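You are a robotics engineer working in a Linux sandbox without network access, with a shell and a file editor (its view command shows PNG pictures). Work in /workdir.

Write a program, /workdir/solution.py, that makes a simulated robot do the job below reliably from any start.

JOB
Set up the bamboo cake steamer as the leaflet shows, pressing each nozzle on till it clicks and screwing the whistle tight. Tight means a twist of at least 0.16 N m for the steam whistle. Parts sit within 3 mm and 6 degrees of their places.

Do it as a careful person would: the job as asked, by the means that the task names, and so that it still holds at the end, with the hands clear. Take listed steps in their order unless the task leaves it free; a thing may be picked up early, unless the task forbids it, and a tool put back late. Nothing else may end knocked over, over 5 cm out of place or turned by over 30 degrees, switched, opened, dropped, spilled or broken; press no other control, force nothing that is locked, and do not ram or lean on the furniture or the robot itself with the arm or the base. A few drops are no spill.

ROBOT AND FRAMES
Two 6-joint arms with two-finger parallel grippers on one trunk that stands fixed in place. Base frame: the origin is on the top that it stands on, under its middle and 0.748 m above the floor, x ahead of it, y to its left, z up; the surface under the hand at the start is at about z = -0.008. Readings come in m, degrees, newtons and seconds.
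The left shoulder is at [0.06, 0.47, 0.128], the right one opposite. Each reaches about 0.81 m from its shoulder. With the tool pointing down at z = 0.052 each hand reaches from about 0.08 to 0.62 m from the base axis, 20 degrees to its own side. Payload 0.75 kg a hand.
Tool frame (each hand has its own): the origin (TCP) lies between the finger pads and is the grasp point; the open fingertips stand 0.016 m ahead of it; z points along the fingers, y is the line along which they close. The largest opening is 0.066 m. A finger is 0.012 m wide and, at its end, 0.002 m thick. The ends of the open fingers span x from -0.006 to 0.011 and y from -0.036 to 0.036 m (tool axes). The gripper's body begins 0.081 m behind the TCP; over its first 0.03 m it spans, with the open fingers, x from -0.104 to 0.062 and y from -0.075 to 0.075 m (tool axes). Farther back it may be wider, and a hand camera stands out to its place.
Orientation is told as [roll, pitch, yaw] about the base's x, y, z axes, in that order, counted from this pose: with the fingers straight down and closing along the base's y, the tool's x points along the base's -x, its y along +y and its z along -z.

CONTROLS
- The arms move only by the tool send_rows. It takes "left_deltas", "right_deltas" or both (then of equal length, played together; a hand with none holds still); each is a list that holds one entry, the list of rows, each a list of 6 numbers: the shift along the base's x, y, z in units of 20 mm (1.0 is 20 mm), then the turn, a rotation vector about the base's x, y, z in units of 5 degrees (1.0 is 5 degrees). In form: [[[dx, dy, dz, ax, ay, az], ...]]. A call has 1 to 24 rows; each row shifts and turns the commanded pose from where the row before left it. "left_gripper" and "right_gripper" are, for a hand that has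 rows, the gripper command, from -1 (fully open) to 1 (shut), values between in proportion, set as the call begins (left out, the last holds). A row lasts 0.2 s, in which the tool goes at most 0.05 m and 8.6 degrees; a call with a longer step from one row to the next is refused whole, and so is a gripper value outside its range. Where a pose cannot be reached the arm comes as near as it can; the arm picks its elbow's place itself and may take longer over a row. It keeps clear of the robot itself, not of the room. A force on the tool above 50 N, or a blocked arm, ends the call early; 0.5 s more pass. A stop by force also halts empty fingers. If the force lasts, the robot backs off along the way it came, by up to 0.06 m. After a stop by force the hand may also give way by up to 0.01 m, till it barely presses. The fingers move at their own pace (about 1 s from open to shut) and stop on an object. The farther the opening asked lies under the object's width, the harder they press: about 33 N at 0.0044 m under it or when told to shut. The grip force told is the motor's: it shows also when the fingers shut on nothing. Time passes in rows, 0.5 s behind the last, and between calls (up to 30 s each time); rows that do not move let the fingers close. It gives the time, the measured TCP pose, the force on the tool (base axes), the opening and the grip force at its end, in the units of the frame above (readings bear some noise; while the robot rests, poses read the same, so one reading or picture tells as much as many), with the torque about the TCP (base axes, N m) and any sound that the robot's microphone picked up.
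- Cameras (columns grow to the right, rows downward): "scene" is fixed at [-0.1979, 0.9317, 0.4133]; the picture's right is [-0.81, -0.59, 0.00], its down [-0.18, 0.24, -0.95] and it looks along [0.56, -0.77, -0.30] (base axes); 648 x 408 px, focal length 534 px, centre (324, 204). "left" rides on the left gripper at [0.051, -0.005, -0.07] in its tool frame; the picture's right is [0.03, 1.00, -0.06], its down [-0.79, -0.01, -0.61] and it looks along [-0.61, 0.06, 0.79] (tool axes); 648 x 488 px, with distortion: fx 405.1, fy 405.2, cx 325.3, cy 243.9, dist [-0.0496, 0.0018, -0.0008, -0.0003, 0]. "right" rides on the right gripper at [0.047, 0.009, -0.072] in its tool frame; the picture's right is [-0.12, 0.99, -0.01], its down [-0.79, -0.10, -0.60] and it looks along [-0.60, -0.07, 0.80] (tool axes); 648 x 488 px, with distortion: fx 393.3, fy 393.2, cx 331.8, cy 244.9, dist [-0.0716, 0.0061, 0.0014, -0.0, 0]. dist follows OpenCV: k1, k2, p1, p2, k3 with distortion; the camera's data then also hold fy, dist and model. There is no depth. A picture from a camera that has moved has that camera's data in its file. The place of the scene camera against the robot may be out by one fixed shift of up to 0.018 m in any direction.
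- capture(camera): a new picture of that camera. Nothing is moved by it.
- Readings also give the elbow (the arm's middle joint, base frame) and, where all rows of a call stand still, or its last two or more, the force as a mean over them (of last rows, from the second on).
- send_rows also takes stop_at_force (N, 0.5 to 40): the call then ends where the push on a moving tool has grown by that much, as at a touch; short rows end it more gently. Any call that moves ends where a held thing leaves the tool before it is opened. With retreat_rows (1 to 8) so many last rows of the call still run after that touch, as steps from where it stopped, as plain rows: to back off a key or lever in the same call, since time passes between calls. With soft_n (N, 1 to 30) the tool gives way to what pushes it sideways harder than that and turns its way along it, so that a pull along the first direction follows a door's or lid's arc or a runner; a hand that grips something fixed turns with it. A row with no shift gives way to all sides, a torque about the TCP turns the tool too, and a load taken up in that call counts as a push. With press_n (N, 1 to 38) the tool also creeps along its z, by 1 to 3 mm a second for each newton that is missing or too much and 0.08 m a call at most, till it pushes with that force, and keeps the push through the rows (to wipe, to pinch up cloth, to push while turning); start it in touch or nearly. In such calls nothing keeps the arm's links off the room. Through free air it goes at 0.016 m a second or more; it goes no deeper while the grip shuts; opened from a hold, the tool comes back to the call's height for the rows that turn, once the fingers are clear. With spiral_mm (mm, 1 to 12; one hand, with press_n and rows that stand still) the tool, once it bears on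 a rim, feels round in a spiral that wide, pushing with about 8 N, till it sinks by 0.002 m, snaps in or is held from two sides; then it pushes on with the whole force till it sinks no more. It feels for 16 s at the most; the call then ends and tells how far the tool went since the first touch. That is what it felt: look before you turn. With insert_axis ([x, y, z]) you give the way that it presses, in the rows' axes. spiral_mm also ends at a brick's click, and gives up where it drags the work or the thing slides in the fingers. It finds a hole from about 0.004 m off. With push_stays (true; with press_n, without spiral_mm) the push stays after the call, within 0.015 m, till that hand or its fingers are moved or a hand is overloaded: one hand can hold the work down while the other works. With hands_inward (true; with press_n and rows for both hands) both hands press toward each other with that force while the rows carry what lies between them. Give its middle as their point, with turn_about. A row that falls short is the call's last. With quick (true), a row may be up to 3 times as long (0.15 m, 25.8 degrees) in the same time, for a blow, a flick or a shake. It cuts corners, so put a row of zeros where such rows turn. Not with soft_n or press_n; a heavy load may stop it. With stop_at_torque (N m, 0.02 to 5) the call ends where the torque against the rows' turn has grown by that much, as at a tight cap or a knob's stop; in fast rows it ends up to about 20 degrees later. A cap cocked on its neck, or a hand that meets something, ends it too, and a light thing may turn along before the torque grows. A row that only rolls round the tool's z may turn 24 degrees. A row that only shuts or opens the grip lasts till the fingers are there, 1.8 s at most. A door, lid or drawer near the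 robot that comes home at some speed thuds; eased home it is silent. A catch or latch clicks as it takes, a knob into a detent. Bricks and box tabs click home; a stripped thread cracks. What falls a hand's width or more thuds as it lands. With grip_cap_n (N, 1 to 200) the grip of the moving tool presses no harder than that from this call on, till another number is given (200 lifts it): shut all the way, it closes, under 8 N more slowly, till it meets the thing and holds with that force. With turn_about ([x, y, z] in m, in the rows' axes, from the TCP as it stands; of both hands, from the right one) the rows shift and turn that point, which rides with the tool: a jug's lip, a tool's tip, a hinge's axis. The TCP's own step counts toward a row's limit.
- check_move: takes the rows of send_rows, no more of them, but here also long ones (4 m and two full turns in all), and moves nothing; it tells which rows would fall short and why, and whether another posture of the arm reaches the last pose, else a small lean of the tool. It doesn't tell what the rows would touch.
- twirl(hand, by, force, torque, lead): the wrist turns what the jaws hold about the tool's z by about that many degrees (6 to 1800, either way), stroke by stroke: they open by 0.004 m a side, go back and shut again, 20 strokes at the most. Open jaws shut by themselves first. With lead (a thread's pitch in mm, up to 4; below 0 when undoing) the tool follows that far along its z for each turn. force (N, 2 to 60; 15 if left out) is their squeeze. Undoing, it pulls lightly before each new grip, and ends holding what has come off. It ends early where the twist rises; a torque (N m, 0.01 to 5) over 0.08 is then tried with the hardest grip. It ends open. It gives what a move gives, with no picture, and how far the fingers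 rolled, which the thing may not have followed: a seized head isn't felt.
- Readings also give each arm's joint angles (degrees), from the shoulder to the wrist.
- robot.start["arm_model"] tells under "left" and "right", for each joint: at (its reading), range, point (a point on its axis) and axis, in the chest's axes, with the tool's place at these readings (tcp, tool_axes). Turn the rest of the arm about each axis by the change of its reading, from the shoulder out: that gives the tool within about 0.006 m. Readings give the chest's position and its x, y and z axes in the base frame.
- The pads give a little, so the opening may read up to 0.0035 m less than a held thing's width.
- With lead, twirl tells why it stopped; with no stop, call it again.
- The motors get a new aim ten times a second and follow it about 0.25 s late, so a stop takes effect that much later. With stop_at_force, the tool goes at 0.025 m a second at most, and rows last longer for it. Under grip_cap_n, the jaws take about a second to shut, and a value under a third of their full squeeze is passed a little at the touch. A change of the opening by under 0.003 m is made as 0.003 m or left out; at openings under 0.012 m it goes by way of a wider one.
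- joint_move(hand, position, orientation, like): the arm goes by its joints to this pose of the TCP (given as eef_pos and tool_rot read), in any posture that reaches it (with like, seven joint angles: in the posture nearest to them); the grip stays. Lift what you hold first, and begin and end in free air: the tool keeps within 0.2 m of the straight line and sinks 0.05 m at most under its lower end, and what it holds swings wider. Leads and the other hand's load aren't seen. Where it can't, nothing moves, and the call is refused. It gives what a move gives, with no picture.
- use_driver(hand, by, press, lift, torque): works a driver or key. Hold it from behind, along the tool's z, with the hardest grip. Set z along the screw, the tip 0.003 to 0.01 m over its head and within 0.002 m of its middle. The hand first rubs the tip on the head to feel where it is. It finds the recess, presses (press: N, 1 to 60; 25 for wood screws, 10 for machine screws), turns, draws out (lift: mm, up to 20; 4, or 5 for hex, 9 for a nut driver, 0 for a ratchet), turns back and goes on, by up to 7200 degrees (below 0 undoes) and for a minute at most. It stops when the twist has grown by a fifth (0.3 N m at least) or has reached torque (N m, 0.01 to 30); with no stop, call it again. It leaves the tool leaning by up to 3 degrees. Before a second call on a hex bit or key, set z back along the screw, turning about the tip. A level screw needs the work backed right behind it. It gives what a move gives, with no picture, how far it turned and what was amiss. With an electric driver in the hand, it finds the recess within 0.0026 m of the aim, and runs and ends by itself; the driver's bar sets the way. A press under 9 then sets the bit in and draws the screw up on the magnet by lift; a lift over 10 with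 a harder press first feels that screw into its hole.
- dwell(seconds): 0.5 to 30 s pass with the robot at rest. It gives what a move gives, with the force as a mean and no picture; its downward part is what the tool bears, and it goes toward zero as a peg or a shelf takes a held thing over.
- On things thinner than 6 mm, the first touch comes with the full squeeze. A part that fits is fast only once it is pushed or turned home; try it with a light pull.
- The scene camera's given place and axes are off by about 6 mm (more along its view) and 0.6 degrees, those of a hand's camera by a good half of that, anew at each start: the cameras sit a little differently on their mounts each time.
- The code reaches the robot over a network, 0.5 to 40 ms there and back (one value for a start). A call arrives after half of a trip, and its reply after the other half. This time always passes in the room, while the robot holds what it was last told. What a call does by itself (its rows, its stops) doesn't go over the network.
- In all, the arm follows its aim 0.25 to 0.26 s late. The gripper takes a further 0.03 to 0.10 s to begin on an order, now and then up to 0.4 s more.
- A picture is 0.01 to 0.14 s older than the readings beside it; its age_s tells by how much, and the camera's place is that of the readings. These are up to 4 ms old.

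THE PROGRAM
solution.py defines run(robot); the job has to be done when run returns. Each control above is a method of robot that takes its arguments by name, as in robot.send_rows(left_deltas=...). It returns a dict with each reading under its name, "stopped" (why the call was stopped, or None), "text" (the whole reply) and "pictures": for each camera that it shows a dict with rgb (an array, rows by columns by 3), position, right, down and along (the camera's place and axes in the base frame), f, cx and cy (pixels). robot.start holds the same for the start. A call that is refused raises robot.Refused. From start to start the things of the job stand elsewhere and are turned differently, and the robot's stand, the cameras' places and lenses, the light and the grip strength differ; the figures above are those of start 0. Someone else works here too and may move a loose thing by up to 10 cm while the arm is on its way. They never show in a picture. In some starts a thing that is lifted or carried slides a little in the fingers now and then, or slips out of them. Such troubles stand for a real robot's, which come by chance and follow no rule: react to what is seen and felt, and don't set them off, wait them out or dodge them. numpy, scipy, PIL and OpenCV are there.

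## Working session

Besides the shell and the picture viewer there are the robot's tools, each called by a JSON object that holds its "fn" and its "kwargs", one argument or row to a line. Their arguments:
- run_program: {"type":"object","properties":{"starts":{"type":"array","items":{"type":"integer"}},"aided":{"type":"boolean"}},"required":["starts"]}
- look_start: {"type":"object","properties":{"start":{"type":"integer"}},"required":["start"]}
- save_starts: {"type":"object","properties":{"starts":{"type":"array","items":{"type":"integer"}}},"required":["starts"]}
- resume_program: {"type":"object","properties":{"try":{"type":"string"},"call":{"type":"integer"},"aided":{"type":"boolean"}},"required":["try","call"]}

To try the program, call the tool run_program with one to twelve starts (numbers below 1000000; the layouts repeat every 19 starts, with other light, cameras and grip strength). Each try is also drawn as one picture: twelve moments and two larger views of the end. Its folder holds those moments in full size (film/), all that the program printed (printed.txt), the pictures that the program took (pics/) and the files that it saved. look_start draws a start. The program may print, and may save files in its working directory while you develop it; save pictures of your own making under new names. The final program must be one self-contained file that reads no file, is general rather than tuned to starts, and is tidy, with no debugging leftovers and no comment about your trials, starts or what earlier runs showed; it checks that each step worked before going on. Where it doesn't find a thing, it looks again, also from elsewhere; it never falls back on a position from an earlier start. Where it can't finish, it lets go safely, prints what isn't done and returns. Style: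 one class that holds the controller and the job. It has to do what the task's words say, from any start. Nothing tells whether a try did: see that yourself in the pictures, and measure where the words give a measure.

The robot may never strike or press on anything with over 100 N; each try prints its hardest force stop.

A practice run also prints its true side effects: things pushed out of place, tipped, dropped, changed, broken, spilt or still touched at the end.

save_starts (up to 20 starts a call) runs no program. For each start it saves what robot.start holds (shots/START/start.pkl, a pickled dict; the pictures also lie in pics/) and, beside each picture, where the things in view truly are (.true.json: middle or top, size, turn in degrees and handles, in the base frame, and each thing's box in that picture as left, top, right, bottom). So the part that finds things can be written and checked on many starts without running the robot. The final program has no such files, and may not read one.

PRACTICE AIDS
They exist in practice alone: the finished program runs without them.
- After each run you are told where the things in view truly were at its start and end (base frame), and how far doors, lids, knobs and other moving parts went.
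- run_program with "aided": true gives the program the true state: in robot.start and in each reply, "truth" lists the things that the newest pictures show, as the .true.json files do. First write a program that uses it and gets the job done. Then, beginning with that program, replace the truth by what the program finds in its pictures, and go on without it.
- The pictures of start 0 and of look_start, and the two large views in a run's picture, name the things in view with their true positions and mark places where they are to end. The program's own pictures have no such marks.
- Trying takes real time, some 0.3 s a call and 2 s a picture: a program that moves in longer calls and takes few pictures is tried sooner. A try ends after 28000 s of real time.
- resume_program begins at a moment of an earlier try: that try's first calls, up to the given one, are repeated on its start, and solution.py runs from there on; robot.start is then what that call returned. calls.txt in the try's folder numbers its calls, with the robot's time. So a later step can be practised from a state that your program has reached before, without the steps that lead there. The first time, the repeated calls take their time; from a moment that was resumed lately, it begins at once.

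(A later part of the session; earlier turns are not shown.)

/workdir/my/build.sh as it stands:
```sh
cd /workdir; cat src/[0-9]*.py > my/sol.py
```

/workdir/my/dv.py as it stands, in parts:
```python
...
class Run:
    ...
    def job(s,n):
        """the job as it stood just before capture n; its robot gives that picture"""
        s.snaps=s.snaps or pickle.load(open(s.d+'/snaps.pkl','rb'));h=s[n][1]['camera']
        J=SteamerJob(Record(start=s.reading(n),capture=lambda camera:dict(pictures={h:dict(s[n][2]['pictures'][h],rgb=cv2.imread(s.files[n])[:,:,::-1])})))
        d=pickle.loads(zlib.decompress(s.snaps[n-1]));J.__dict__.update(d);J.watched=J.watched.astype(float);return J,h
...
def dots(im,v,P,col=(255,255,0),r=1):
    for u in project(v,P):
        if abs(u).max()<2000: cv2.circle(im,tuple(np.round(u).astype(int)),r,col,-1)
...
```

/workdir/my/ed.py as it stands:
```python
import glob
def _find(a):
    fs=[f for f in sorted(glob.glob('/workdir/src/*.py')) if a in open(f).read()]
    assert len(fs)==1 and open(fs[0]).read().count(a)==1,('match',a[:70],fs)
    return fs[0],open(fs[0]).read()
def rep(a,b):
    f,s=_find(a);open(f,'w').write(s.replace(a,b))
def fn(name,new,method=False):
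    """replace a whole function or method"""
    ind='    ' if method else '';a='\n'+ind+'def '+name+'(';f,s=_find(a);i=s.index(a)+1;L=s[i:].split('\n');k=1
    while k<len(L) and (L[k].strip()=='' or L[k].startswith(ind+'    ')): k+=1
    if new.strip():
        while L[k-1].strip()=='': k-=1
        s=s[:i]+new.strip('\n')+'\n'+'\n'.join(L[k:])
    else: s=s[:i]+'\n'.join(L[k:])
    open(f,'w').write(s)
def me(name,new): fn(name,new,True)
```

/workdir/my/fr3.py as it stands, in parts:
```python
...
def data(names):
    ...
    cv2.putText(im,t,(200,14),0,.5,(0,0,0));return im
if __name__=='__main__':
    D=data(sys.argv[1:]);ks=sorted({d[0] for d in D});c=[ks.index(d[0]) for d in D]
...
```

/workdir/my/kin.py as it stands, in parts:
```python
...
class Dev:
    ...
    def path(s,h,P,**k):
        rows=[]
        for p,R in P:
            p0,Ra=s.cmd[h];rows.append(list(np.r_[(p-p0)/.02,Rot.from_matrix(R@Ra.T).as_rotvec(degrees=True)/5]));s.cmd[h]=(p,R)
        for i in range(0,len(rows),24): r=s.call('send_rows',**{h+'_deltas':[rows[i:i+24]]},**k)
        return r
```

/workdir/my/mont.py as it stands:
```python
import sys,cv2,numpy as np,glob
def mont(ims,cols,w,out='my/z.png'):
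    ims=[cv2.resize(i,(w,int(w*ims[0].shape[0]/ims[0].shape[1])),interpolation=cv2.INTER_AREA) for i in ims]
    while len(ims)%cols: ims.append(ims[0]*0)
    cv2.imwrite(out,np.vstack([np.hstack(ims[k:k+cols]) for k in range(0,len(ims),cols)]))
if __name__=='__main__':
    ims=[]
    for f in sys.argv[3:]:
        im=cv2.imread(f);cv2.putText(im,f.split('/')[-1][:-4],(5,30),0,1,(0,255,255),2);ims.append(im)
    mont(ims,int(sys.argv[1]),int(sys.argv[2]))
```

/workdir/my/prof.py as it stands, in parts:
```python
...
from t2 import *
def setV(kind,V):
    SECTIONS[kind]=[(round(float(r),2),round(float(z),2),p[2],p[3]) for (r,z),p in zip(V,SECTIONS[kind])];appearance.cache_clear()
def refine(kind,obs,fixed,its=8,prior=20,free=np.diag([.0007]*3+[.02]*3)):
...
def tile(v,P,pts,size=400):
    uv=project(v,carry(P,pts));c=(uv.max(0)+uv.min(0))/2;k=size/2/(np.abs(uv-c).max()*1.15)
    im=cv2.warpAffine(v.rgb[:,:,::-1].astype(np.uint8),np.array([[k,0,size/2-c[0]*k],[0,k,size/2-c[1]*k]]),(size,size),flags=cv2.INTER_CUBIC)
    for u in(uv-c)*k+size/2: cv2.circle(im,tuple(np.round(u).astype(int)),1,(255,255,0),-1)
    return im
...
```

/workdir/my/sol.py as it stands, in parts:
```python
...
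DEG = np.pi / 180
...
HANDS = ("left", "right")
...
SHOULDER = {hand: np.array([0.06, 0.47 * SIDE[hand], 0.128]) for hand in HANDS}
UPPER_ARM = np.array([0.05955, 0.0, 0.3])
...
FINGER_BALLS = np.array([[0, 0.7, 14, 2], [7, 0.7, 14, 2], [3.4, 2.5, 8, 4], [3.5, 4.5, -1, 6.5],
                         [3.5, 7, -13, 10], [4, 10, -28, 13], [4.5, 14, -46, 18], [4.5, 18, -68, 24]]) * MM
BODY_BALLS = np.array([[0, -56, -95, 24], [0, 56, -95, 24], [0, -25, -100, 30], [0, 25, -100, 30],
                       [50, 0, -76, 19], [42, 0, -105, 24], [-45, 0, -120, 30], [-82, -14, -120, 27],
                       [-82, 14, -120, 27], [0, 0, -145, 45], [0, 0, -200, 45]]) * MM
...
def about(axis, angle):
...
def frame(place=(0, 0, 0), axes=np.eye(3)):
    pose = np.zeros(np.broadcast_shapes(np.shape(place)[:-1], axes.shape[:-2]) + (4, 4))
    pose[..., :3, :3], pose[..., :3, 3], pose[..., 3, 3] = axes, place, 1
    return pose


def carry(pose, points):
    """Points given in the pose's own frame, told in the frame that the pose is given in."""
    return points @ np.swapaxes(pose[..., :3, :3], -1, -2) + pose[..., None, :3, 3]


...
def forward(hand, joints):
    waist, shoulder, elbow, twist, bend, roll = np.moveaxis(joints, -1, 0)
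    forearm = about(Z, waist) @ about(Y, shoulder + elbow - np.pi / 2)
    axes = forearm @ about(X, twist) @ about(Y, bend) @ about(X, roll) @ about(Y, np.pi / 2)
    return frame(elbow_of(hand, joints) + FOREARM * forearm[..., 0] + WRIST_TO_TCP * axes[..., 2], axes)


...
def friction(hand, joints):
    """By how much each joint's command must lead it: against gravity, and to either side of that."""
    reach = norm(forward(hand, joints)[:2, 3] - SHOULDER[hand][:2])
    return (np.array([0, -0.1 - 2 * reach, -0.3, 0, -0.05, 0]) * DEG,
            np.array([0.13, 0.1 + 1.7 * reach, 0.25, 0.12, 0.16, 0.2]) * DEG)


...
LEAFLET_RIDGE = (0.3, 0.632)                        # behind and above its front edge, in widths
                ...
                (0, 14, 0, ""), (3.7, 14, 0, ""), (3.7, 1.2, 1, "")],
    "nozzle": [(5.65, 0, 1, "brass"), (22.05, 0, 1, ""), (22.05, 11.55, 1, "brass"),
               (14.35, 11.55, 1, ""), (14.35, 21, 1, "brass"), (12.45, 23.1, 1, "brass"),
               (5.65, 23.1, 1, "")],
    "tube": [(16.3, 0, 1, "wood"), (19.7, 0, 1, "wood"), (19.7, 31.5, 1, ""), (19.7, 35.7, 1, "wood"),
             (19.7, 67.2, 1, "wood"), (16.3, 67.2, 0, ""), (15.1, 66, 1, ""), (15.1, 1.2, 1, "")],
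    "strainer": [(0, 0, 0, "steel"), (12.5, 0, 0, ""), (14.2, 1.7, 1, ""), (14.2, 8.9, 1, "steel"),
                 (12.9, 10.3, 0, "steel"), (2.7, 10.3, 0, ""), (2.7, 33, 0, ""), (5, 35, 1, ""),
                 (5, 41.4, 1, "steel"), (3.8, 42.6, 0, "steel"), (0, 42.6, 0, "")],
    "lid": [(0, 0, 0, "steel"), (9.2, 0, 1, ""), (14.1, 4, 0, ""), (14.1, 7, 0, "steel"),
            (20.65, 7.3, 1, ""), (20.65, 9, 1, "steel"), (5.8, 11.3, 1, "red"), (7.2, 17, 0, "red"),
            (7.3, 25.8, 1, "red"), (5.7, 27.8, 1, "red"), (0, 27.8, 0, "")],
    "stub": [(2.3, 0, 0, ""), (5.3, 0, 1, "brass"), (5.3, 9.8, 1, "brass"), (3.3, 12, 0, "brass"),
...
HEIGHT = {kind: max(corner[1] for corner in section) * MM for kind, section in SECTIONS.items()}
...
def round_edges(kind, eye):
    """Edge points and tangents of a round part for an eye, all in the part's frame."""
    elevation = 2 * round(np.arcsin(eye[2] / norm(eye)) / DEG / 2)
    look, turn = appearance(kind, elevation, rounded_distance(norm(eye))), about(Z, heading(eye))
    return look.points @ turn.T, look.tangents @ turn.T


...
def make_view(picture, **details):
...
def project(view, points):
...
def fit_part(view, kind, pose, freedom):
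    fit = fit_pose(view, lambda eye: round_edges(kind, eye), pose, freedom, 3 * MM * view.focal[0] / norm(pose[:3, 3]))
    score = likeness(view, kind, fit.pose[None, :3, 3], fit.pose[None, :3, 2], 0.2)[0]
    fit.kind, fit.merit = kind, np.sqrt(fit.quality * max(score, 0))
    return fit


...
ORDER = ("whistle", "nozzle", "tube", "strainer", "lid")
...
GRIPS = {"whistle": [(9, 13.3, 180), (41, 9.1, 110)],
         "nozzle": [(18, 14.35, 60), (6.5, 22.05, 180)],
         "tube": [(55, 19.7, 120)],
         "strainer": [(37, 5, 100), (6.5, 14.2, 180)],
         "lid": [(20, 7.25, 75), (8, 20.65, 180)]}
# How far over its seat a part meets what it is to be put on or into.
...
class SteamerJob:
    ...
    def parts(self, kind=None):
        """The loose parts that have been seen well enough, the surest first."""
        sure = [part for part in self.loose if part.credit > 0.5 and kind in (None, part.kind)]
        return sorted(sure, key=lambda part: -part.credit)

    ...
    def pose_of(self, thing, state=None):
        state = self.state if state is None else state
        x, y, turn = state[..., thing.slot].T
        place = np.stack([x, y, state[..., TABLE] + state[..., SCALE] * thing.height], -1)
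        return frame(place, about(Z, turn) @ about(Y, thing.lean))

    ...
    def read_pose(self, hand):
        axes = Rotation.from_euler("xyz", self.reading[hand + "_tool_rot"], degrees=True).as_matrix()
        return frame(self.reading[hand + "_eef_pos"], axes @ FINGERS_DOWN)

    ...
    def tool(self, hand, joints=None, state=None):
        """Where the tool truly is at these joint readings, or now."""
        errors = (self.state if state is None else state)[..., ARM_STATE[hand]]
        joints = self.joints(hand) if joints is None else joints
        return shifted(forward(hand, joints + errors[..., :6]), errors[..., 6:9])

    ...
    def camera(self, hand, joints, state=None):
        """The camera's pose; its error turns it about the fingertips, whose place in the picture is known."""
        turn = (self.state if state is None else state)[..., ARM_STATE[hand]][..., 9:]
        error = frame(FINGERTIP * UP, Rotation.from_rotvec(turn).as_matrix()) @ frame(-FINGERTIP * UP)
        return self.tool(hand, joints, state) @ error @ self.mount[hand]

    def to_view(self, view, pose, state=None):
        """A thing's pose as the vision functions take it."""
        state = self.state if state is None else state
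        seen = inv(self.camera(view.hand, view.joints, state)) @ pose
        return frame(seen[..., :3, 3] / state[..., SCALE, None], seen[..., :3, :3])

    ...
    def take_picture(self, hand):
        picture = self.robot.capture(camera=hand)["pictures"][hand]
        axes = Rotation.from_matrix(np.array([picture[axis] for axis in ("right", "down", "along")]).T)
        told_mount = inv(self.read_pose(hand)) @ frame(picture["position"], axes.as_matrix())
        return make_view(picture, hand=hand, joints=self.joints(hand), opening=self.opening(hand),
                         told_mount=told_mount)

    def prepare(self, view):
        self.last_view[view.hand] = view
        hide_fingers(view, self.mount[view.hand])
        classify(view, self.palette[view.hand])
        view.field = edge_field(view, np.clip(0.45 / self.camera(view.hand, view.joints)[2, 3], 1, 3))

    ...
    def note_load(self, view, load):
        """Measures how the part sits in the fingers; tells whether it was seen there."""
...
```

```bash
cd /workdir && cut -c1-420 runs/014*/dev.txt
```

```text
[58] PLAN nozzle [374.8 386.8   1. ] 0 st 0 ('left', 'tilt 0', None) 0.5s
[60] look l boiler False [-0.3  0.1  0. ] tub noz noz noz [1, 4, 4, 4, 4]
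[63] settle 2 [ 0.6 -0.5  0.9] rot [-0.  -0.1 -0.1]
[66] load True merit 0.74 [-0.2  0.3 -0.3 -0.1 -0.8 -0. ] w 30.2/30.8
[66] look l boiler False [-0.  0.  0.] tub [1, 3, 4, 4, 4]
[69] load True merit 0.70 [-0.  -0.1  0.  -0.3  0.3 -0. ] w 30.2/30.8
[69] look l boiler True [-0.1  0.   0. ]  [1, 3, 4, 4, 4]
[69] goal [[394.7 133.7  86.2]]
[72] load True merit 0.71 [ 0.  -0.  -0.1 -0.2  0.  -0. ] w 30.2/30.8
[72] look l boiler True [ 0.  0. -0.]  [1, 3, 4, 4, 4]
[76] load True merit 0.72 [ 0.2  0.  -0.2 -0.2  1.4 -0. ] w 30.2/30.8
[76] look l boiler True [-0.  0. -0.]  [1, 3, 4, 4, 4]
[77] TEXT left joints allow a turn about the tool's z of: [170.0, -170.0] | heard: snap
[78] load True merit 0.72 [ 0.3 -0.  -0.6  0.1 -0.4 -0. ] w 30.2/30.8
[78] look l boiler True [-0.  0. -0.]  [1, 3, 4, 4, 4]
[81] look l boiler True [-0. -0.  0.]  [1, 3, 4, 4, 4]
[81] PLAN nozzle [ 507.3 -209.6    0.2] 0 st 1 ('right', 'tilt 30', (array([270., -40.]), 0)) 5.6s
[85] look r boiler False [-0.1 -0.  -0. ] noz lid [1, 3, 4, 4, 4]
[90] settle 4 [-0.6 -0.8 -0. ] rot [0.  0.  0.1]
[93] load True merit 0.71 [ 0.5 -0.  -1.5 -0.3 -1.2 -0.2] w 46.3/47.2
[93] look r boiler False [0. 0. 0.]  [1, 2, 4, 4, 4]
[96] load True merit 0.58 [-0.1 -0.   0.1  0.2 -0.   0.1] w 46.3/47.2
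[96] look r boiler False [0. 0. 0.]  [1, 2, 4, 4, 4]
[101] look r boiler False [-0. -0. -0.] noz lid [1, 3, 4, 4, 4]
[101] PLAN nozzle [269.8 -39.   -0.2] 0 st 1 ('right', 'tilt 20', None) 0.7s
[103] look r boiler True [ 0. -0. -0.] noz lid str [1, 3, 4, 4, 4]
[106] settle 2 [-0.2 -0.4  0.6] rot [ 0.  -0.1  0.2]
[109] load True merit 0.75 [-1.4 -0.   0.3 -0.1 -0.1  0.1] w 30.2/30.7
[109] look r boiler True [-0. -0. -0.] lid [1, 2, 4, 4, 4]
[112] load True merit 0.67 [-0.  -0.   0.1 -0.   0.1  0. ] w 30.2/30.7
[112] look r boiler True [0.3 0.1 0. ]  [1, 2, 4, 4, 4]
[112] goal [[396.5  64.8  87.7]]
[115] load True merit 0.69 [-0.   0.   0.  -0.  -0.1  0. ] w 30.2/30.7
[115] look r boiler True [0.1 0.  0. ]  [1, 2, 4, 4, 4]
[119] load True merit 0.71 [ 0.4 -0.  -0.3  0.2  3.9 -0.1] w 30.2/30.7
[119] look r boiler True [0.1 0.  0. ]  [1, 2, 4, 4, 4]
[120] TEXT right joints allow a turn about the tool's z of: [170.0, -170.0]
[121] load True merit 0.74 [ 1.1 -0.  -0.8  0.   8.9 -0. ] w 30.2/30.7
[121] look r boiler True [ 0.1  0.  -0. ]  [1, 2, 4, 4, 4]
[124] look r boiler True [ 0.  0. -0.]  [1, 2, 4, 4, 4]
[124] PLAN tube [363.1 239.4   0.8] 0 st 0 ('left', 'tilt 0', (array([225., 200.]), 0)) 2.3s
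[128] look l boiler True [-0.  0. -0.]  [1, 2, 3, 4, 4]
[128] pick failed
[128] PLAN tube [431.6 284.8   1.5] 0 st 0 ('left', 'tilt 0', None) 0.2s
[130] look l boiler False [-0.  0.  0.] tub [1, 2, 3, 4, 4]
[132] settle 1 [-0.6  1.   1.1] rot [-0.1 -0.2 -0.1]
[135] load True merit 0.76 [ 0.2  0.2 -0.8 -0.1 -0.3 -0. ] w 41.0/42.2
[135] look l boiler False [0. 0. 0.]  [1, 2, 2, 4, 4]
[138] load True merit 0.64 [-0.  -0.   0.  -0.   0.1  0.1] w 41.0/42.2
[138] look l boiler True [ 0.  0. -0.]  [1, 2, 2, 4, 4]
[138] goal [[396.4 132.6 135.6]]
[141] load True merit 0.59 [-0.  -0.   0.1  0.   0.   0. ] w 41.0/42.2
[141] look l boiler True [ 0.  0. -0.]  [1, 2, 2, 4, 4]
[147] look l boiler True [ 0. -0.  0.]  [1, 2, 2, 4, 4]
[147] PLAN strainer [158.2 105.2   0.2] 0 st 0 ('left', 'tilt 5', None) 0.6s
[149] look l boiler False [0. 0. 0.] lid lid str [1, 2, 2, 4, 4]
[154] settle 4 [ 0.5 -2.1  1.6] rot [-0.4 -0.1 -0.2]
[157] load True merit 0.66 [-0.5  0.4  0.5 -0.6 -0.7  0.1] w 9.7/10.7
[157] look l boiler False [0. 0. 0.]  [1, 2, 2, 3, 4]
[160] load True merit 0.59 [ 0.1 -0.1 -0.3 -0.2  0.1  0. ] w 9.7/10.7
[160] look l boiler True [0. 0. 0.]  [1, 2, 2, 3, 4]
[160] goal [[393.8 135.2 131.1]]
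[163] load True merit 0.65 [ 0.  -0.   0.1  0.1  0.1 -0. ] w 9.7/10.7
[163] look l boiler True [0. 0. 0.]  [1, 2, 2, 3, 4]
[169] look l boiler True [ 0. -0.  0.]  [1, 2, 2, 3, 4]
[169] PLAN lid [222.7  36.7   0.3] 0 st 0 ('left', 'tilt 5', None) 0.7s
[171] look l boiler True [-0.  0. -0.] lid [1, 2, 2, 3, 4]
[176] settle 4 [ 1.  -1.6  2.5] rot [-0.4 -0.1 -0.2]
[179] load True merit 0.62 [-0.   0.2 -0.1 -0.5 -1.8 -0. ] w 14.8/15.5
[179] look l boiler False [0. 0. 0.]  [1, 2, 2, 3, 3]
[182] load True merit 0.62 [-0.2 -0.   0.8  0.2  1.1 -0. ] w 14.8/15.5
[182] look l boiler True [ 0. -0. -0.]  [1, 2, 2, 3, 3]
[182] goal [[394.2 134.8 164.7]]
[185] load True merit 0.60 [-0.  -0.  -0.1  0.2 -0.6 -0. ] w 14.8/15.5
[185] look l boiler True [-0. -0.  0.]  [1, 2, 2, 3, 3]
[191] look l boiler True [ 0.  0. -0.]  [1, 2, 2, 3, 3]
[191] PLAN whistle [ 356.9 -256.9    7. ] 96 st 4 ('right', 'tilt 1', (array([ 210., -205.]), 96)) 8.5s
[194] look r boiler False [0. 0. 0.]  [1, 2, 2, 3, 3]
[194] pick failed
[194] PLAN whistle [ 356.9 -256.9    7. ] 96 st 4 ('right', 'tilt 1', (array([ 210., -205.]), 96)) 8.7s
[196] look r boiler False [0. 0. 0.]  [1, 2, 2, 3, 3]
[196] pick failed
```

```bash
cd /workdir && for r in "67 80" "113 123" "139 146" "150 156" "161 168" "172 177" "183 190"; do python my/dv.py t 014 $r l | grep -v capture; echo; done; python my/dv.py o 014 3 480 69 81 121 138 147 160 169 182 194
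```

```text
67 travel l [393.5 134.  138. ] y-45 F [-4  4  0] T 0.0 w30.2 32 lead [-0.  -0.1 -0.8 -0.1 -0.2 -0. ] 
68  l [394.9 132.1 119.4] y-44 F [ 1 -1  2] T -0.05 w30.2 33 lead [ 0.1 -0.4  0.5 -0.  -0.5 -0.1] 
70  l [394.9 133.4 109.2] y-44 F [ 1 -3  1] T 0.02 w30.2 32 lead [ 0.1 -0.9  0.9 -0.  -1.1  0.1] 
71  l [395.1 133.1 102.9] y-44 F [ 1 -1  2] T 0.02 w30.2 33 lead [ 0.2 -0.8  0.7 -0.1 -0.8  0.2] 
73  l [396.  133.9  97. ] y-44 F [ 0 -1  3] T 0.04 w30.2 33 lead [ 0.  -0.4  0.7 -0.1 -0.6  0.2] 
74  l [395.  133.8  93.6] y-44 F [0 1 6] T 0.02 w30.2 33 lead [-0.1  0.2  0.4  0.1 -0.5  0. ] 
75  l [394.9 133.6  91.5] y-44 F [-1  3 15] T 0.01 w30.2 32 lead [-0.2  0.8  0.4  0.2 -0.7 -0.2] 
77  l [395.  133.3  86.1] y-44 F [-8  7 36] T 0.04 w30.2 32  {'heard': 'snap'}
79 withdraw/set_grip l [391.5 129.6  86.4] y-44 F [-9  5 35] T 0.27 w40.7 0  
80 withdraw l [390.3 136.3 111.7] y-45 F [-1  1 -2] T 0.0 w41.2 0  

113  r [397.4  65.4 113.4] y61 F [6 8 2] T 0.0 w30.2 33 lead [ 0.2 -3.6  1.  -0.2 -0.8  0. ] 
114  r [397.3  65.3 107.7] y61 F [5 7 1] T -0.02 w30.2 33 lead [ 0.2 -3.3  1.4 -0.2 -1.   0.1] 
116  r [396.5  64.9  97.5] y61 F [1 2 0] T 0.04 w30.2 33 lead [ 0.2 -2.9  0.6 -0.  -0.5  0.2] 
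117  r [396.3  65.4  96.4] y61 F [ 1 -1 10] T 0.04 w30.2 32 lead [ 0.1 -0.3  0.7  0.  -0.7  0.2] 
118  r [396.9  65.8  93.1] y61 F [ 0 -1 15] T 0.01 w30.2 33 lead [ 0.1  0.   1.  -0.1 -0.8  0.1] 
120  r [398.5  68.5  91. ] y60 F [ -7 -12  34] T -0.05 w30.2 32  
122 withdraw/set_grip r [400.2  68.6  87. ] y60 F [-3 -6 22] T 0.01 w41.1 0  {'heard': 'snap'}
123 withdraw r [380.7  37.6  83.8] y60 F [5 7 1] T -0.01 w41.2 0  

139  l [396.3 132.  156.7] y-44 F [ 4 -4  2] T 0.03 w41.0 33 lead [ 0.2 -1.8  0.6 -0.1 -0.8  0.5] 
140  l [396.7 132.9 149.1] y-45 F [ 5 -4  1] T 0.0 w41.0 33 lead [ 0.1 -2.1  0.5 -0.  -0.8  0.1] 
142  l [397.2 133.3 140.7] y-44 F [ 1 -3 -1] T -0.01 w41.0 32 lead [-0.1 -2.2 -0.   0.  -0.2 -0.1] 
143  l [396.4 133.1 140. ] y-44 F [ 3 -3  0] T 0.05 w41.0 33 lead [-0.1 -2.1  0.1 -0.2 -0.5  0. ] 
144  l [396.3 132.4 136.2] y-44 F [1 0 7] T 0.0 w41.0 32 lead [ 0.  -1.  -0.1 -0.3 -0.2  0.2] 
145 withdraw/set_grip l [396.8 131.8 136.2] y-44 F [ 3 -2  2] T -0.01 w51.9 0 lead [ 0.  -1.  -0.1 -0.3 -0.   0.2] 
146 withdraw l [395.1 132.7 206. ] y-44 F [-5  5 -3] T 0.02 w51.9 0 lead [ 0.   0.1 -1.2 -0.1  0.4  0.1] 

150 fetch/pick l [155.9 106.9  56.8] y-75 F [1 0 2] T 0.0 w26.9 0 lead [ 0.1 -0.1  0.3 -0.  -0.4  0.1] 
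151 pick/settle l [156.2 105.4  31.1] y-75 F [ 0 -1  2] T 0.06 w26.9 0 lead [ 0.4 -0.1  0.1 -0.3 -0.3  0.5] 
152 pick/settle l [158.5 106.7  29.2] y-75 F [ 0 -1  1] T -0.02 w26.9 0 lead [ 0.1 -0.2 -0.3 -0.1  0.1 -0.1] 
153 pick/settle l [158.1 106.6  29.1] y-74 F [0 0 0] T 0.02 w26.9 0 lead [-0.1 -0.6 -0.8  0.   0.6  0.1] 
154 pick/settle l [157.3 107.7  29.5] y-75 F [-1  3 -2] T 0.03 w26.9 0 lead [-0.1 -0.8 -1.  -0.   0.3  0.3] 
155 pick/set_grip l [157.3 107.8  29.5] y-75 F [-1  2  0] T 0.0 w9.7 33 lead [-0.1 -0.8 -1.   0.   0.4 -0.3] 
156 fetch/pick l [157.2 108.3  66.4] y-75 F [-1  0 -3] T 0.01 w9.7 32 lead [-0.2 -2.2 -0.5  0.2 -0.1 -0.4] 

161  l [395.3 134.3 202.1] y-44 F [ 5 -6  2] T 0.03 w9.7 33 lead [-0.  -2.7  0.7  0.  -0.7 -0. ] 
162  l [394.1 136.  193.3] y-44 F [ 5 -5  3] T -0.02 w9.7 33 lead [-0.2 -2.5  0.5  0.1 -0.7 -0. ] 
164  l [392.7 135.  176.9] y-44 F [ 6 -6  2] T 0.02 w9.7 33 lead [-0.  -2.3 -0.   0.  -0.3  0.3] 
165  l [393.1 134.9 163.2] y-44 F [ 2 -2  1] T 0.02 w9.7 32 lead [ 0.1 -0.5 -0.3 -0.   0.   0.3] 
166  l [392.4 136.1 150.9] y-44 F [ 0 -1  1] T 0.03 w9.7 33 lead [ 0.2  0.  -0.5  0.  -0.1  0.4] 
167 withdraw/set_grip l [392.8 136.4 150.5] y-44 F [ 2 -1  2] T -0.01 w15.9 0 lead [ 0.2 -0.  -0.4 -0.2 -0.2  0.3] 
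168 withdraw l [390.8 141.  210.2] y-44 F [-1  1 -2] T 0.0 w15.9 0 lead [-0.  -1.9 -1.3  0.1  0.6 -0.1] 

172 fetch/pick l [223.5  37.4  38.4] y-75 F [ 0 -1  2] T 0.0 w31.9 0 lead [-0.3 -0.4  0.4 -0.2 -0.3 -0.2] 
173 pick/settle l [222.3  34.6  11.9] y-75 F [ 0 -2  3] T -0.05 w31.9 0 lead [-0.3 -0.6  0.4  0.2 -0.2 -0.5] 
174 pick/settle l [222.   35.3  10.8] y-75 F [ 1 -3  0] T 0.05 w31.9 0 lead [-0.3 -2.3  0.5  0.5 -0.2 -0.6] 
175 pick/settle l [223.7  36.5  10.9] y-75 F [ 2 -3 -1] T -0.04 w31.9 0 lead [-0.3 -2.6  0.6  0.1 -0.3 -0.5] 
176 pick/settle l [221.8  37.7  10.6] y-74 F [ 2 -6 -2] T -0.02 w31.9 0 lead [-0.2 -2.5  0.2 -0.2 -0.3 -0.2] 
177 pick/set_grip l [220.6  37.3  10.7] y-74 F [ 2 -5  0] T -0.04 w14.8 32 lead [-0.2 -2.5  0.1  0.1 -0.2 -0.1] 

183  l [394.6 134.6 180.8] y-44 F [ 4 -4  2] T 0.02 w14.8 32 lead [-0.3 -2.5  0.2  0.2 -0.4 -0.3] 
184  l [394.6 134.5 175.4] y-44 F [ 5 -5  2] T 0.04 w14.8 33 lead [-0.4 -2.5  0.3  0.3 -0.4 -0.2] 
186  l [393.7 134.3 168.7] y-44 F [ 4 -5  2] T 0.02 w14.8 32 lead [-0.1 -2.5  0.1 -0.1 -0.2  0. ] 
187  l [394.1 134.9 168. ] y-44 F [ 4 -3  1] T 0.0 w14.8 32 lead [ 0.1 -2.5  0.3 -0.1 -0.5  0.1] 
188  l [394.1 134.8 164.5] y-44 F [ 4 -5  4] T 0.0 w14.8 33 lead [ 0.1 -1.8 -0.1 -0.1 -0.   0.1] 
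189 withdraw/set_grip l [394.2 134.9 164.6] y-44 F [-2  3  0] T -0.01 w25.7 0 lead [ 0.1 -1.8 -0.1 -0.2 -0.   0.1] 
190 withdraw l [391.2 140.6 229. ] y-44 F [-4  4 -4] T 0.02 w25.7 0 lead [-0.1 -0.3 -1.3 -0.   0.4 -0.2] 
```

View /workdir/my/z.png

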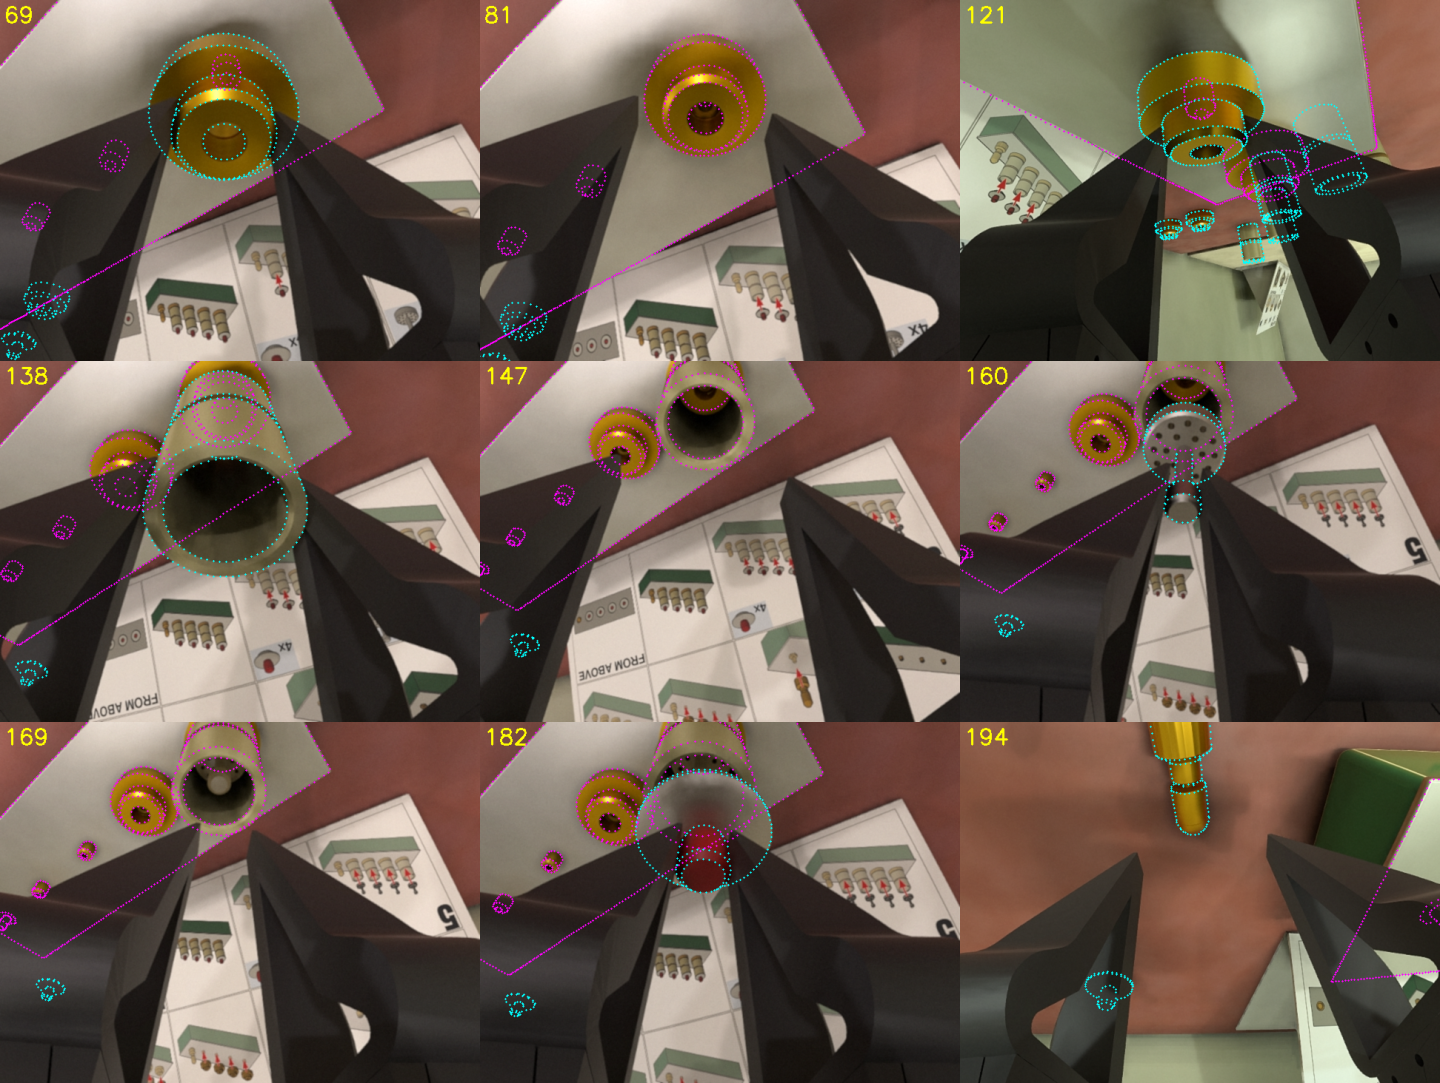

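```bash
cd /workdir && cat > my/fr4.py <<'E'
from fr3 import *
np.set_printoptions(precision=2)
D=data(['008','009','010','014','013_start4','013_start8'])
q=np.array([d[3] for d in D]);dq=np.array([d[3]-d[2] for d in D])/DEG;L=np.array([d[5]-d[3] for d in D])/DEG
T=forward('left',q);r=norm(T[:,:2,3]-SHOULDER['left'][:2],axis=1);e=(about(Y,q[:,1])@UPPER_ARM)[:,0]
for j in range(6):
  for s in(1,-1):
    for lo,hi in((.25,3),(3,200)):
      m=(s*dq[:,j]>lo)&(s*dq[:,j]<hi);A=np.c_[np.ones(len(q)),r-.45][m];c=np.linalg.lstsq(A,L[m,j],rcond=None)[0];B=np.c_[A,e[m]];c2=np.linalg.lstsq(B,L[m,j],rcond=None)[0]
      print(j,s,lo,m.sum(),c,'%.2f'%(L[m,j]-A@c).std(),*((c2,'%.2f'%(L[m,j]-B@c2).std()) if j==1 else ()),end=' | ')
    print()
E
cd my && python fr4.py; cd ..; cat > my/prof2.py <<'E'
import sys;sys.path.insert(0,'my')
from dv import *
src=open('my/prof.py').read();exec(src[src.index('def setV'):src.index("if __name__")])
def gather(names):
    O={k:[] for k in ORDER}
    for nm in names:
        R=Run(nm)
        for n in sorted(R.files):
            if n<59: continue
            J,h=R.job(n);v=J.take_picture(h);J.prepare(v)
            if J.held[h]:
                u=v.usable.copy();J.note_load(v,J.held[h]);v.usable=u;O[J.held[h].kind].append((v,J.to_view(v,J.tool(h)@J.held[h].grasp)))
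            else:
              for p in J.parts():
                P=J.to_view(v,J.pose_of(p))
                if norm(P[:3,3])<.25:
                    f=fit_part(v,p.kind,P,np.diag([.001]*3+[.02]*3))
                    if f.merit>.5: O[p.kind].append((v,f.pose))
            del v.colours,v.field
    return O
if __name__=='__main__':
    O=gather(sys.argv[1:]);ims=[]
    for kind in ORDER[1:]:
        obs=sorted(O[kind],key=lambda o:norm(o[1][:3,3]));print(len(obs),end=' ');ps=refine(kind,obs,round(HEIGHT[kind]*1000,1),free=np.diag([.0004]*3+[.01]*3))
        ims+=[tile(v,P,round_edges(kind,inv(P)[:3,3])[0]) for (v,_),P in [list(zip(obs,ps))[i] for i in(0,len(obs)//2)]]
    mont(ims,4,400)
E
python my/prof2.py 014 010
```

```text
0 1 0.25 58 [ 0.04 -0.2 ] 0.15 | 0 1 3 60 [ 0.11 -0.32] 0.16 | 
0 -1 0.25 60 [-0.12 -0.33] 0.15 | 0 -1 3 58 [-0.15  0.33] 0.19 | 
1 1 0.25 315 [-0.23 -2.33] 0.17 [ 0.37  1.08 -3.84] 0.16 | 1 1 3 61 [-0.18 -1.09] 0.23 [-0.28 -1.53  0.6 ] 0.23 | 
1 -1 0.25 126 [-2.28 -5.09] 0.34 [-2.49 -6.32  1.42] 0.34 | 1 -1 3 60 [-2.29 -3.96] 0.28 [-1.58 -0.29 -5.34] 0.24 | 
2 1 0.25 548 [0.07 0.44] 0.30 | 2 1 3 154 [0.16 0.87] 0.38 | 
2 -1 0.25 17 [-0.55  1.01] 0.30 | 2 -1 3 183 [-0.73  0.46] 0.44 | 
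3 1 0.25 98 [0.04 0.52] 0.11 | 3 1 3 19 [ 0.08 -0.28] 0.13 | 
3 -1 0.25 87 [-0.02 -0.08] 0.11 | 3 -1 3 16 [-0.44 -0.95] 0.20 | 
4 1 0.25 7 [ 0.19 -2.37] 0.30 | 4 1 3 191 [ 0.09 -0.74] 0.30 | 
4 -1 0.25 568 [-0.27 -0.23] 0.25 | 4 -1 3 202 [-0.37 -0.72] 0.30 | 
5 1 0.25 147 [ 0.04 -0.03] 0.21 | 5 1 3 43 [ 0.13 -0.56] 0.23 | 
5 -1 0.25 147 [-0.1  -0.29] 0.20 | 5 -1 3 37 [-0.24 -0.1 ] 0.22 | 
15 q 0.67 q 0.82 nozzle [(6.32, 0.0), (21.97, 0.0), (21.98, 11.54), (14.56, 11.59), (14.49, 21.02), (12.62, 23.1), (6.1, 23.1)]
7 q 0.75 q 0.79 tube [(16.3, 0.0), (19.68, 0.0), (19.94, 31.95), (19.68, 35.85), (19.69, 67.2), (16.11, 67.2), (15.25, 66.05), (15.3, 1.33)]
5 q 0.63 q 0.66 strainer [(0.0, 0.0), (12.5, 0.0), (14.16, 1.48), (14.18, 9.03), (12.9, 10.3), (2.88, 10.32), (2.78, 33.0), (5.1, 34.83), (5.15, 41.6), (3.8, 42.6), (0.0, 42.6)]
8 q 0.62 q 0.73 lid [(0.0, 0.0), (9.2, 0.0), (14.1, 4.0), (14.1, 7.0), (19.78, 5.28), (20.68, 9.44), (6.39, 11.76), (7.45, 16.34), (7.54, 25.62), (5.68, 27.8), (0.0, 27.8)]
```

View /workdir/my/z.png

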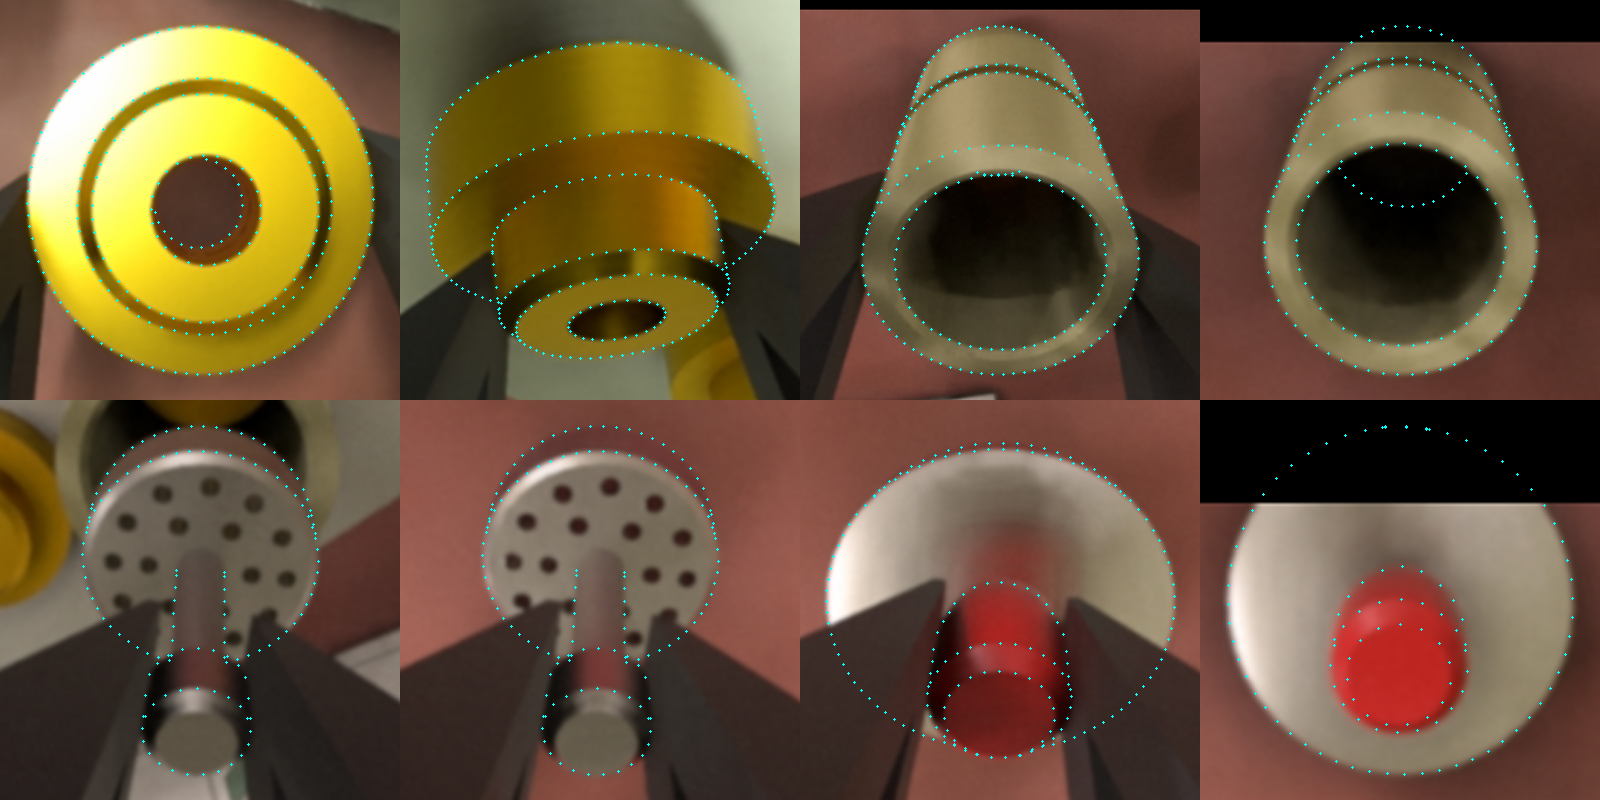

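```bash
cd /workdir && python - <<'E'
import sys;sys.path.insert(0,'my')
from ed import *
rep('''[(5.65, 0, 1, "brass"), (22.05, 0, 1, ""), (22.05, 11.55, 1, "brass"),
               (14.35, 11.55, 1, ""), (14.35, 21, 1, "brass"), (12.45, 23.1, 1, "brass"),
               (5.65, 23.1, 1, "")]''','''[(6.2, 0, 1, "brass"), (22, 0, 1, ""), (22, 11.55, 1, "brass"), (14.5, 11.55, 1, ""),
               (14.5, 21, 1, "brass"), (12.6, 23.1, 1, "brass"), (6.1, 23.1, 1, "")]''')
rep('(15.1, 66, 1, ""), (15.1, 1.2, 1, "")','(15.25, 66, 1, ""), (15.25, 1.2, 1, "")')
rep('''(2.7, 10.3, 0, ""), (2.7, 33, 0, ""), (5, 35, 1, ""),
                 (5, 41.4, 1''','''(2.8, 10.3, 0, ""), (2.8, 33, 0, ""), (5.1, 34.9, 1, ""),
                 (5.1, 41.5, 1''')
rep('''(20.65, 9, 1, "steel"), (5.8, 11.3, 1, "red"), (7.2, 17, 0, "red"),
            (7.3, 25.8, 1''','''(20.65, 9.2, 1, "steel"), (6.3, 11.6, 1, "red"), (7.45, 16.4, 0, "red"),
            (7.5, 25.7, 1''')
rep('(18, 14.35, 60), (6.5, 22.05, 180)','(18, 14.5, 60), (6.5, 22, 180)');rep('(20, 7.25, 75)','(20, 7.45, 75)');rep('(37, 5, 100)','(37, 5.1, 100)')
rep('''[0, -0.1 - 2 * reach, -0.3, 0, -0.05, 0]''','[0, 0.15 - 3 * reach, -0.27, 0, -0.08, 0]')
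rep('[0.13, 0.1 + 1.7 * reach, 0.25, 0.12, 0.16, 0.2]','[0.11, 0.3 + 1.5 * reach, 0.32, 0.08, 0.2, 0.14]')
E
sh my/build.sh; cat > my/t7.py <<'E'
from dv import *
import json
R=Run('014');J,_=R.job(60);ims=[];print(J.room,J.table)
r=J.room;w=r.leaflet_width
Q=np.array([[0,-.5,0],[0,.5,0],[LEAFLET_RIDGE[0],.5,LEAFLET_RIDGE[1]],[LEAFLET_RIDGE[0],-.5,LEAFLET_RIDGE[1]]])*w+[*r.leaflet_front,J.table];Q=Q@r.axes.T;L=np.linspace(Q,np.roll(Q,1,0),30).reshape(-1,3)
for n in(16,20,43,47):
    K,h=R.job(n);v=K.take_picture(h);im=cv2.imread(R.files[n]);dots(im,v,carry(inv(J.camera(h,v.joints)),L),r=2);ims.append(im)
for s in(8,2):
    S=pickle.load(open('/workdir/shots/%d/start.pkl'%s,'rb'));p=S['pictures']['scene'];v=make_view(p);C=inv(frame(p['position'],np.array([p[a] for a in('right','down','along')]).T));im=np.array(p['rgb'])[:,:,::-1].copy()
    if s==8: dots(im,v,carry(C,L))
    J.reading=S
    for h in HANDS:
        f=FINGER_BALLS+[0,.033,0,0];B=np.vstack([f,f*[1,-1,1,1],BODY_BALLS]);P=carry(C@(J.tool(h) if s==8 else J.read_pose(h)),B[:,:3])
        for u,b,d in zip(project(v,P),B,P[:,2]): cv2.circle(im,tuple(u.astype(int)),int(b[3]*v.focal[0]/d),(0,255,0))
    ims.append(np.pad(im,((0,80),(0,0),(0,0))))
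mont(ims,3,560)
E
cd my; python t7.py
```

```text
namespace(axes=array([[ 1. ,  0.2,  0. ],
       [-0.2,  1. ,  0. ],
       [ 0. ,  0. ,  1. ]]), low=array([-0.1, -0.5]), high=array([0.7, 0.7]), leaflet_width=np.float64(0.41000000000000003), leaflet_front=array([0.5, 0.1])) -0.009339077998824037
```

View /workdir/my/z.png

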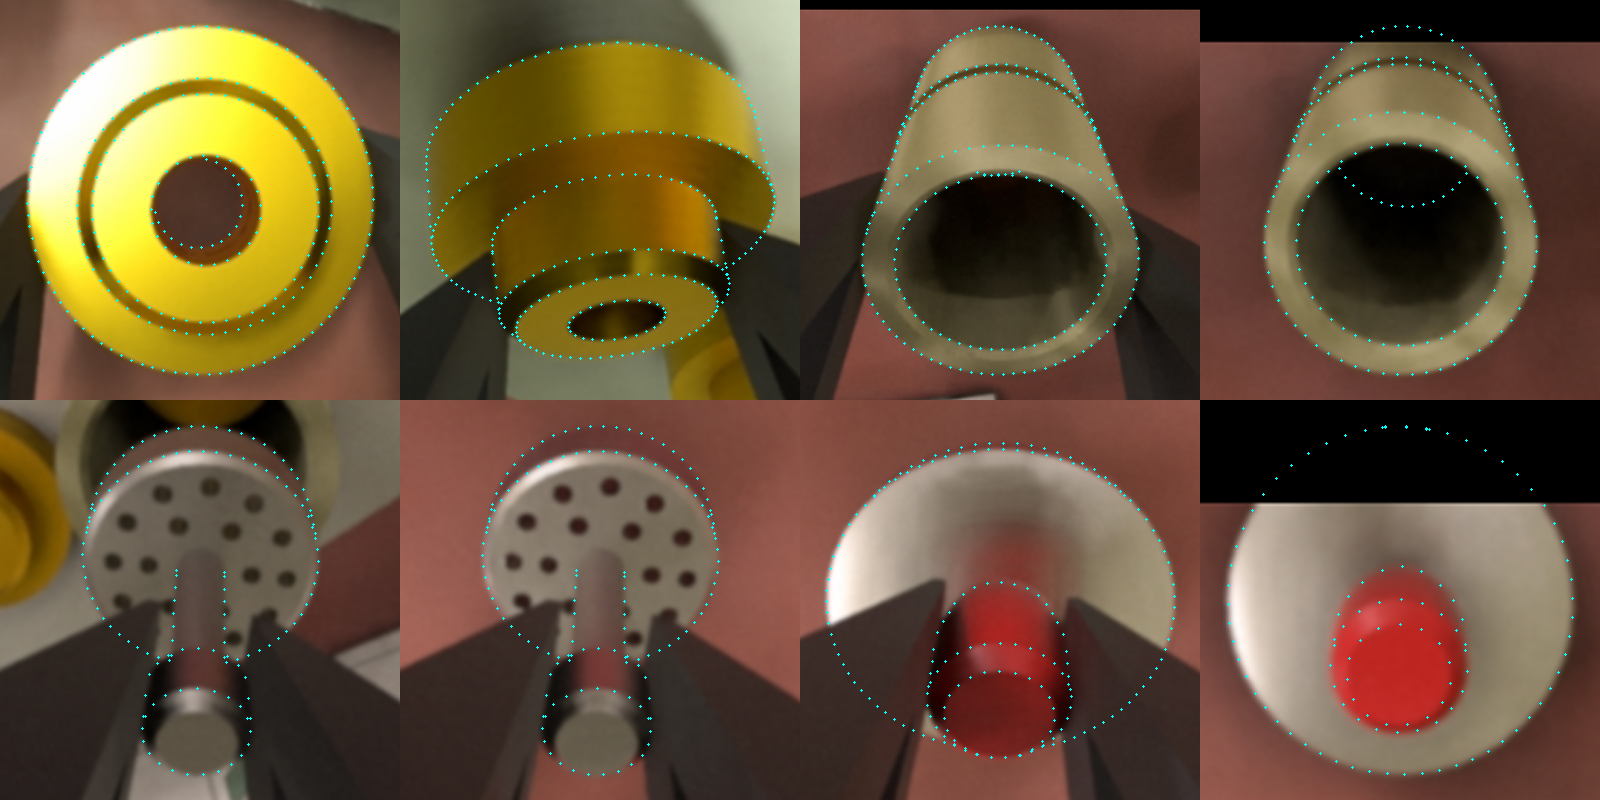

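```bash
cd /workdir && sed -i "s#'my/z.png'#'/workdir/my/z.png'#" my/mont.py && grep -c workdir my/mont.py; python my/t7.py >/dev/null
```

```text
1
```

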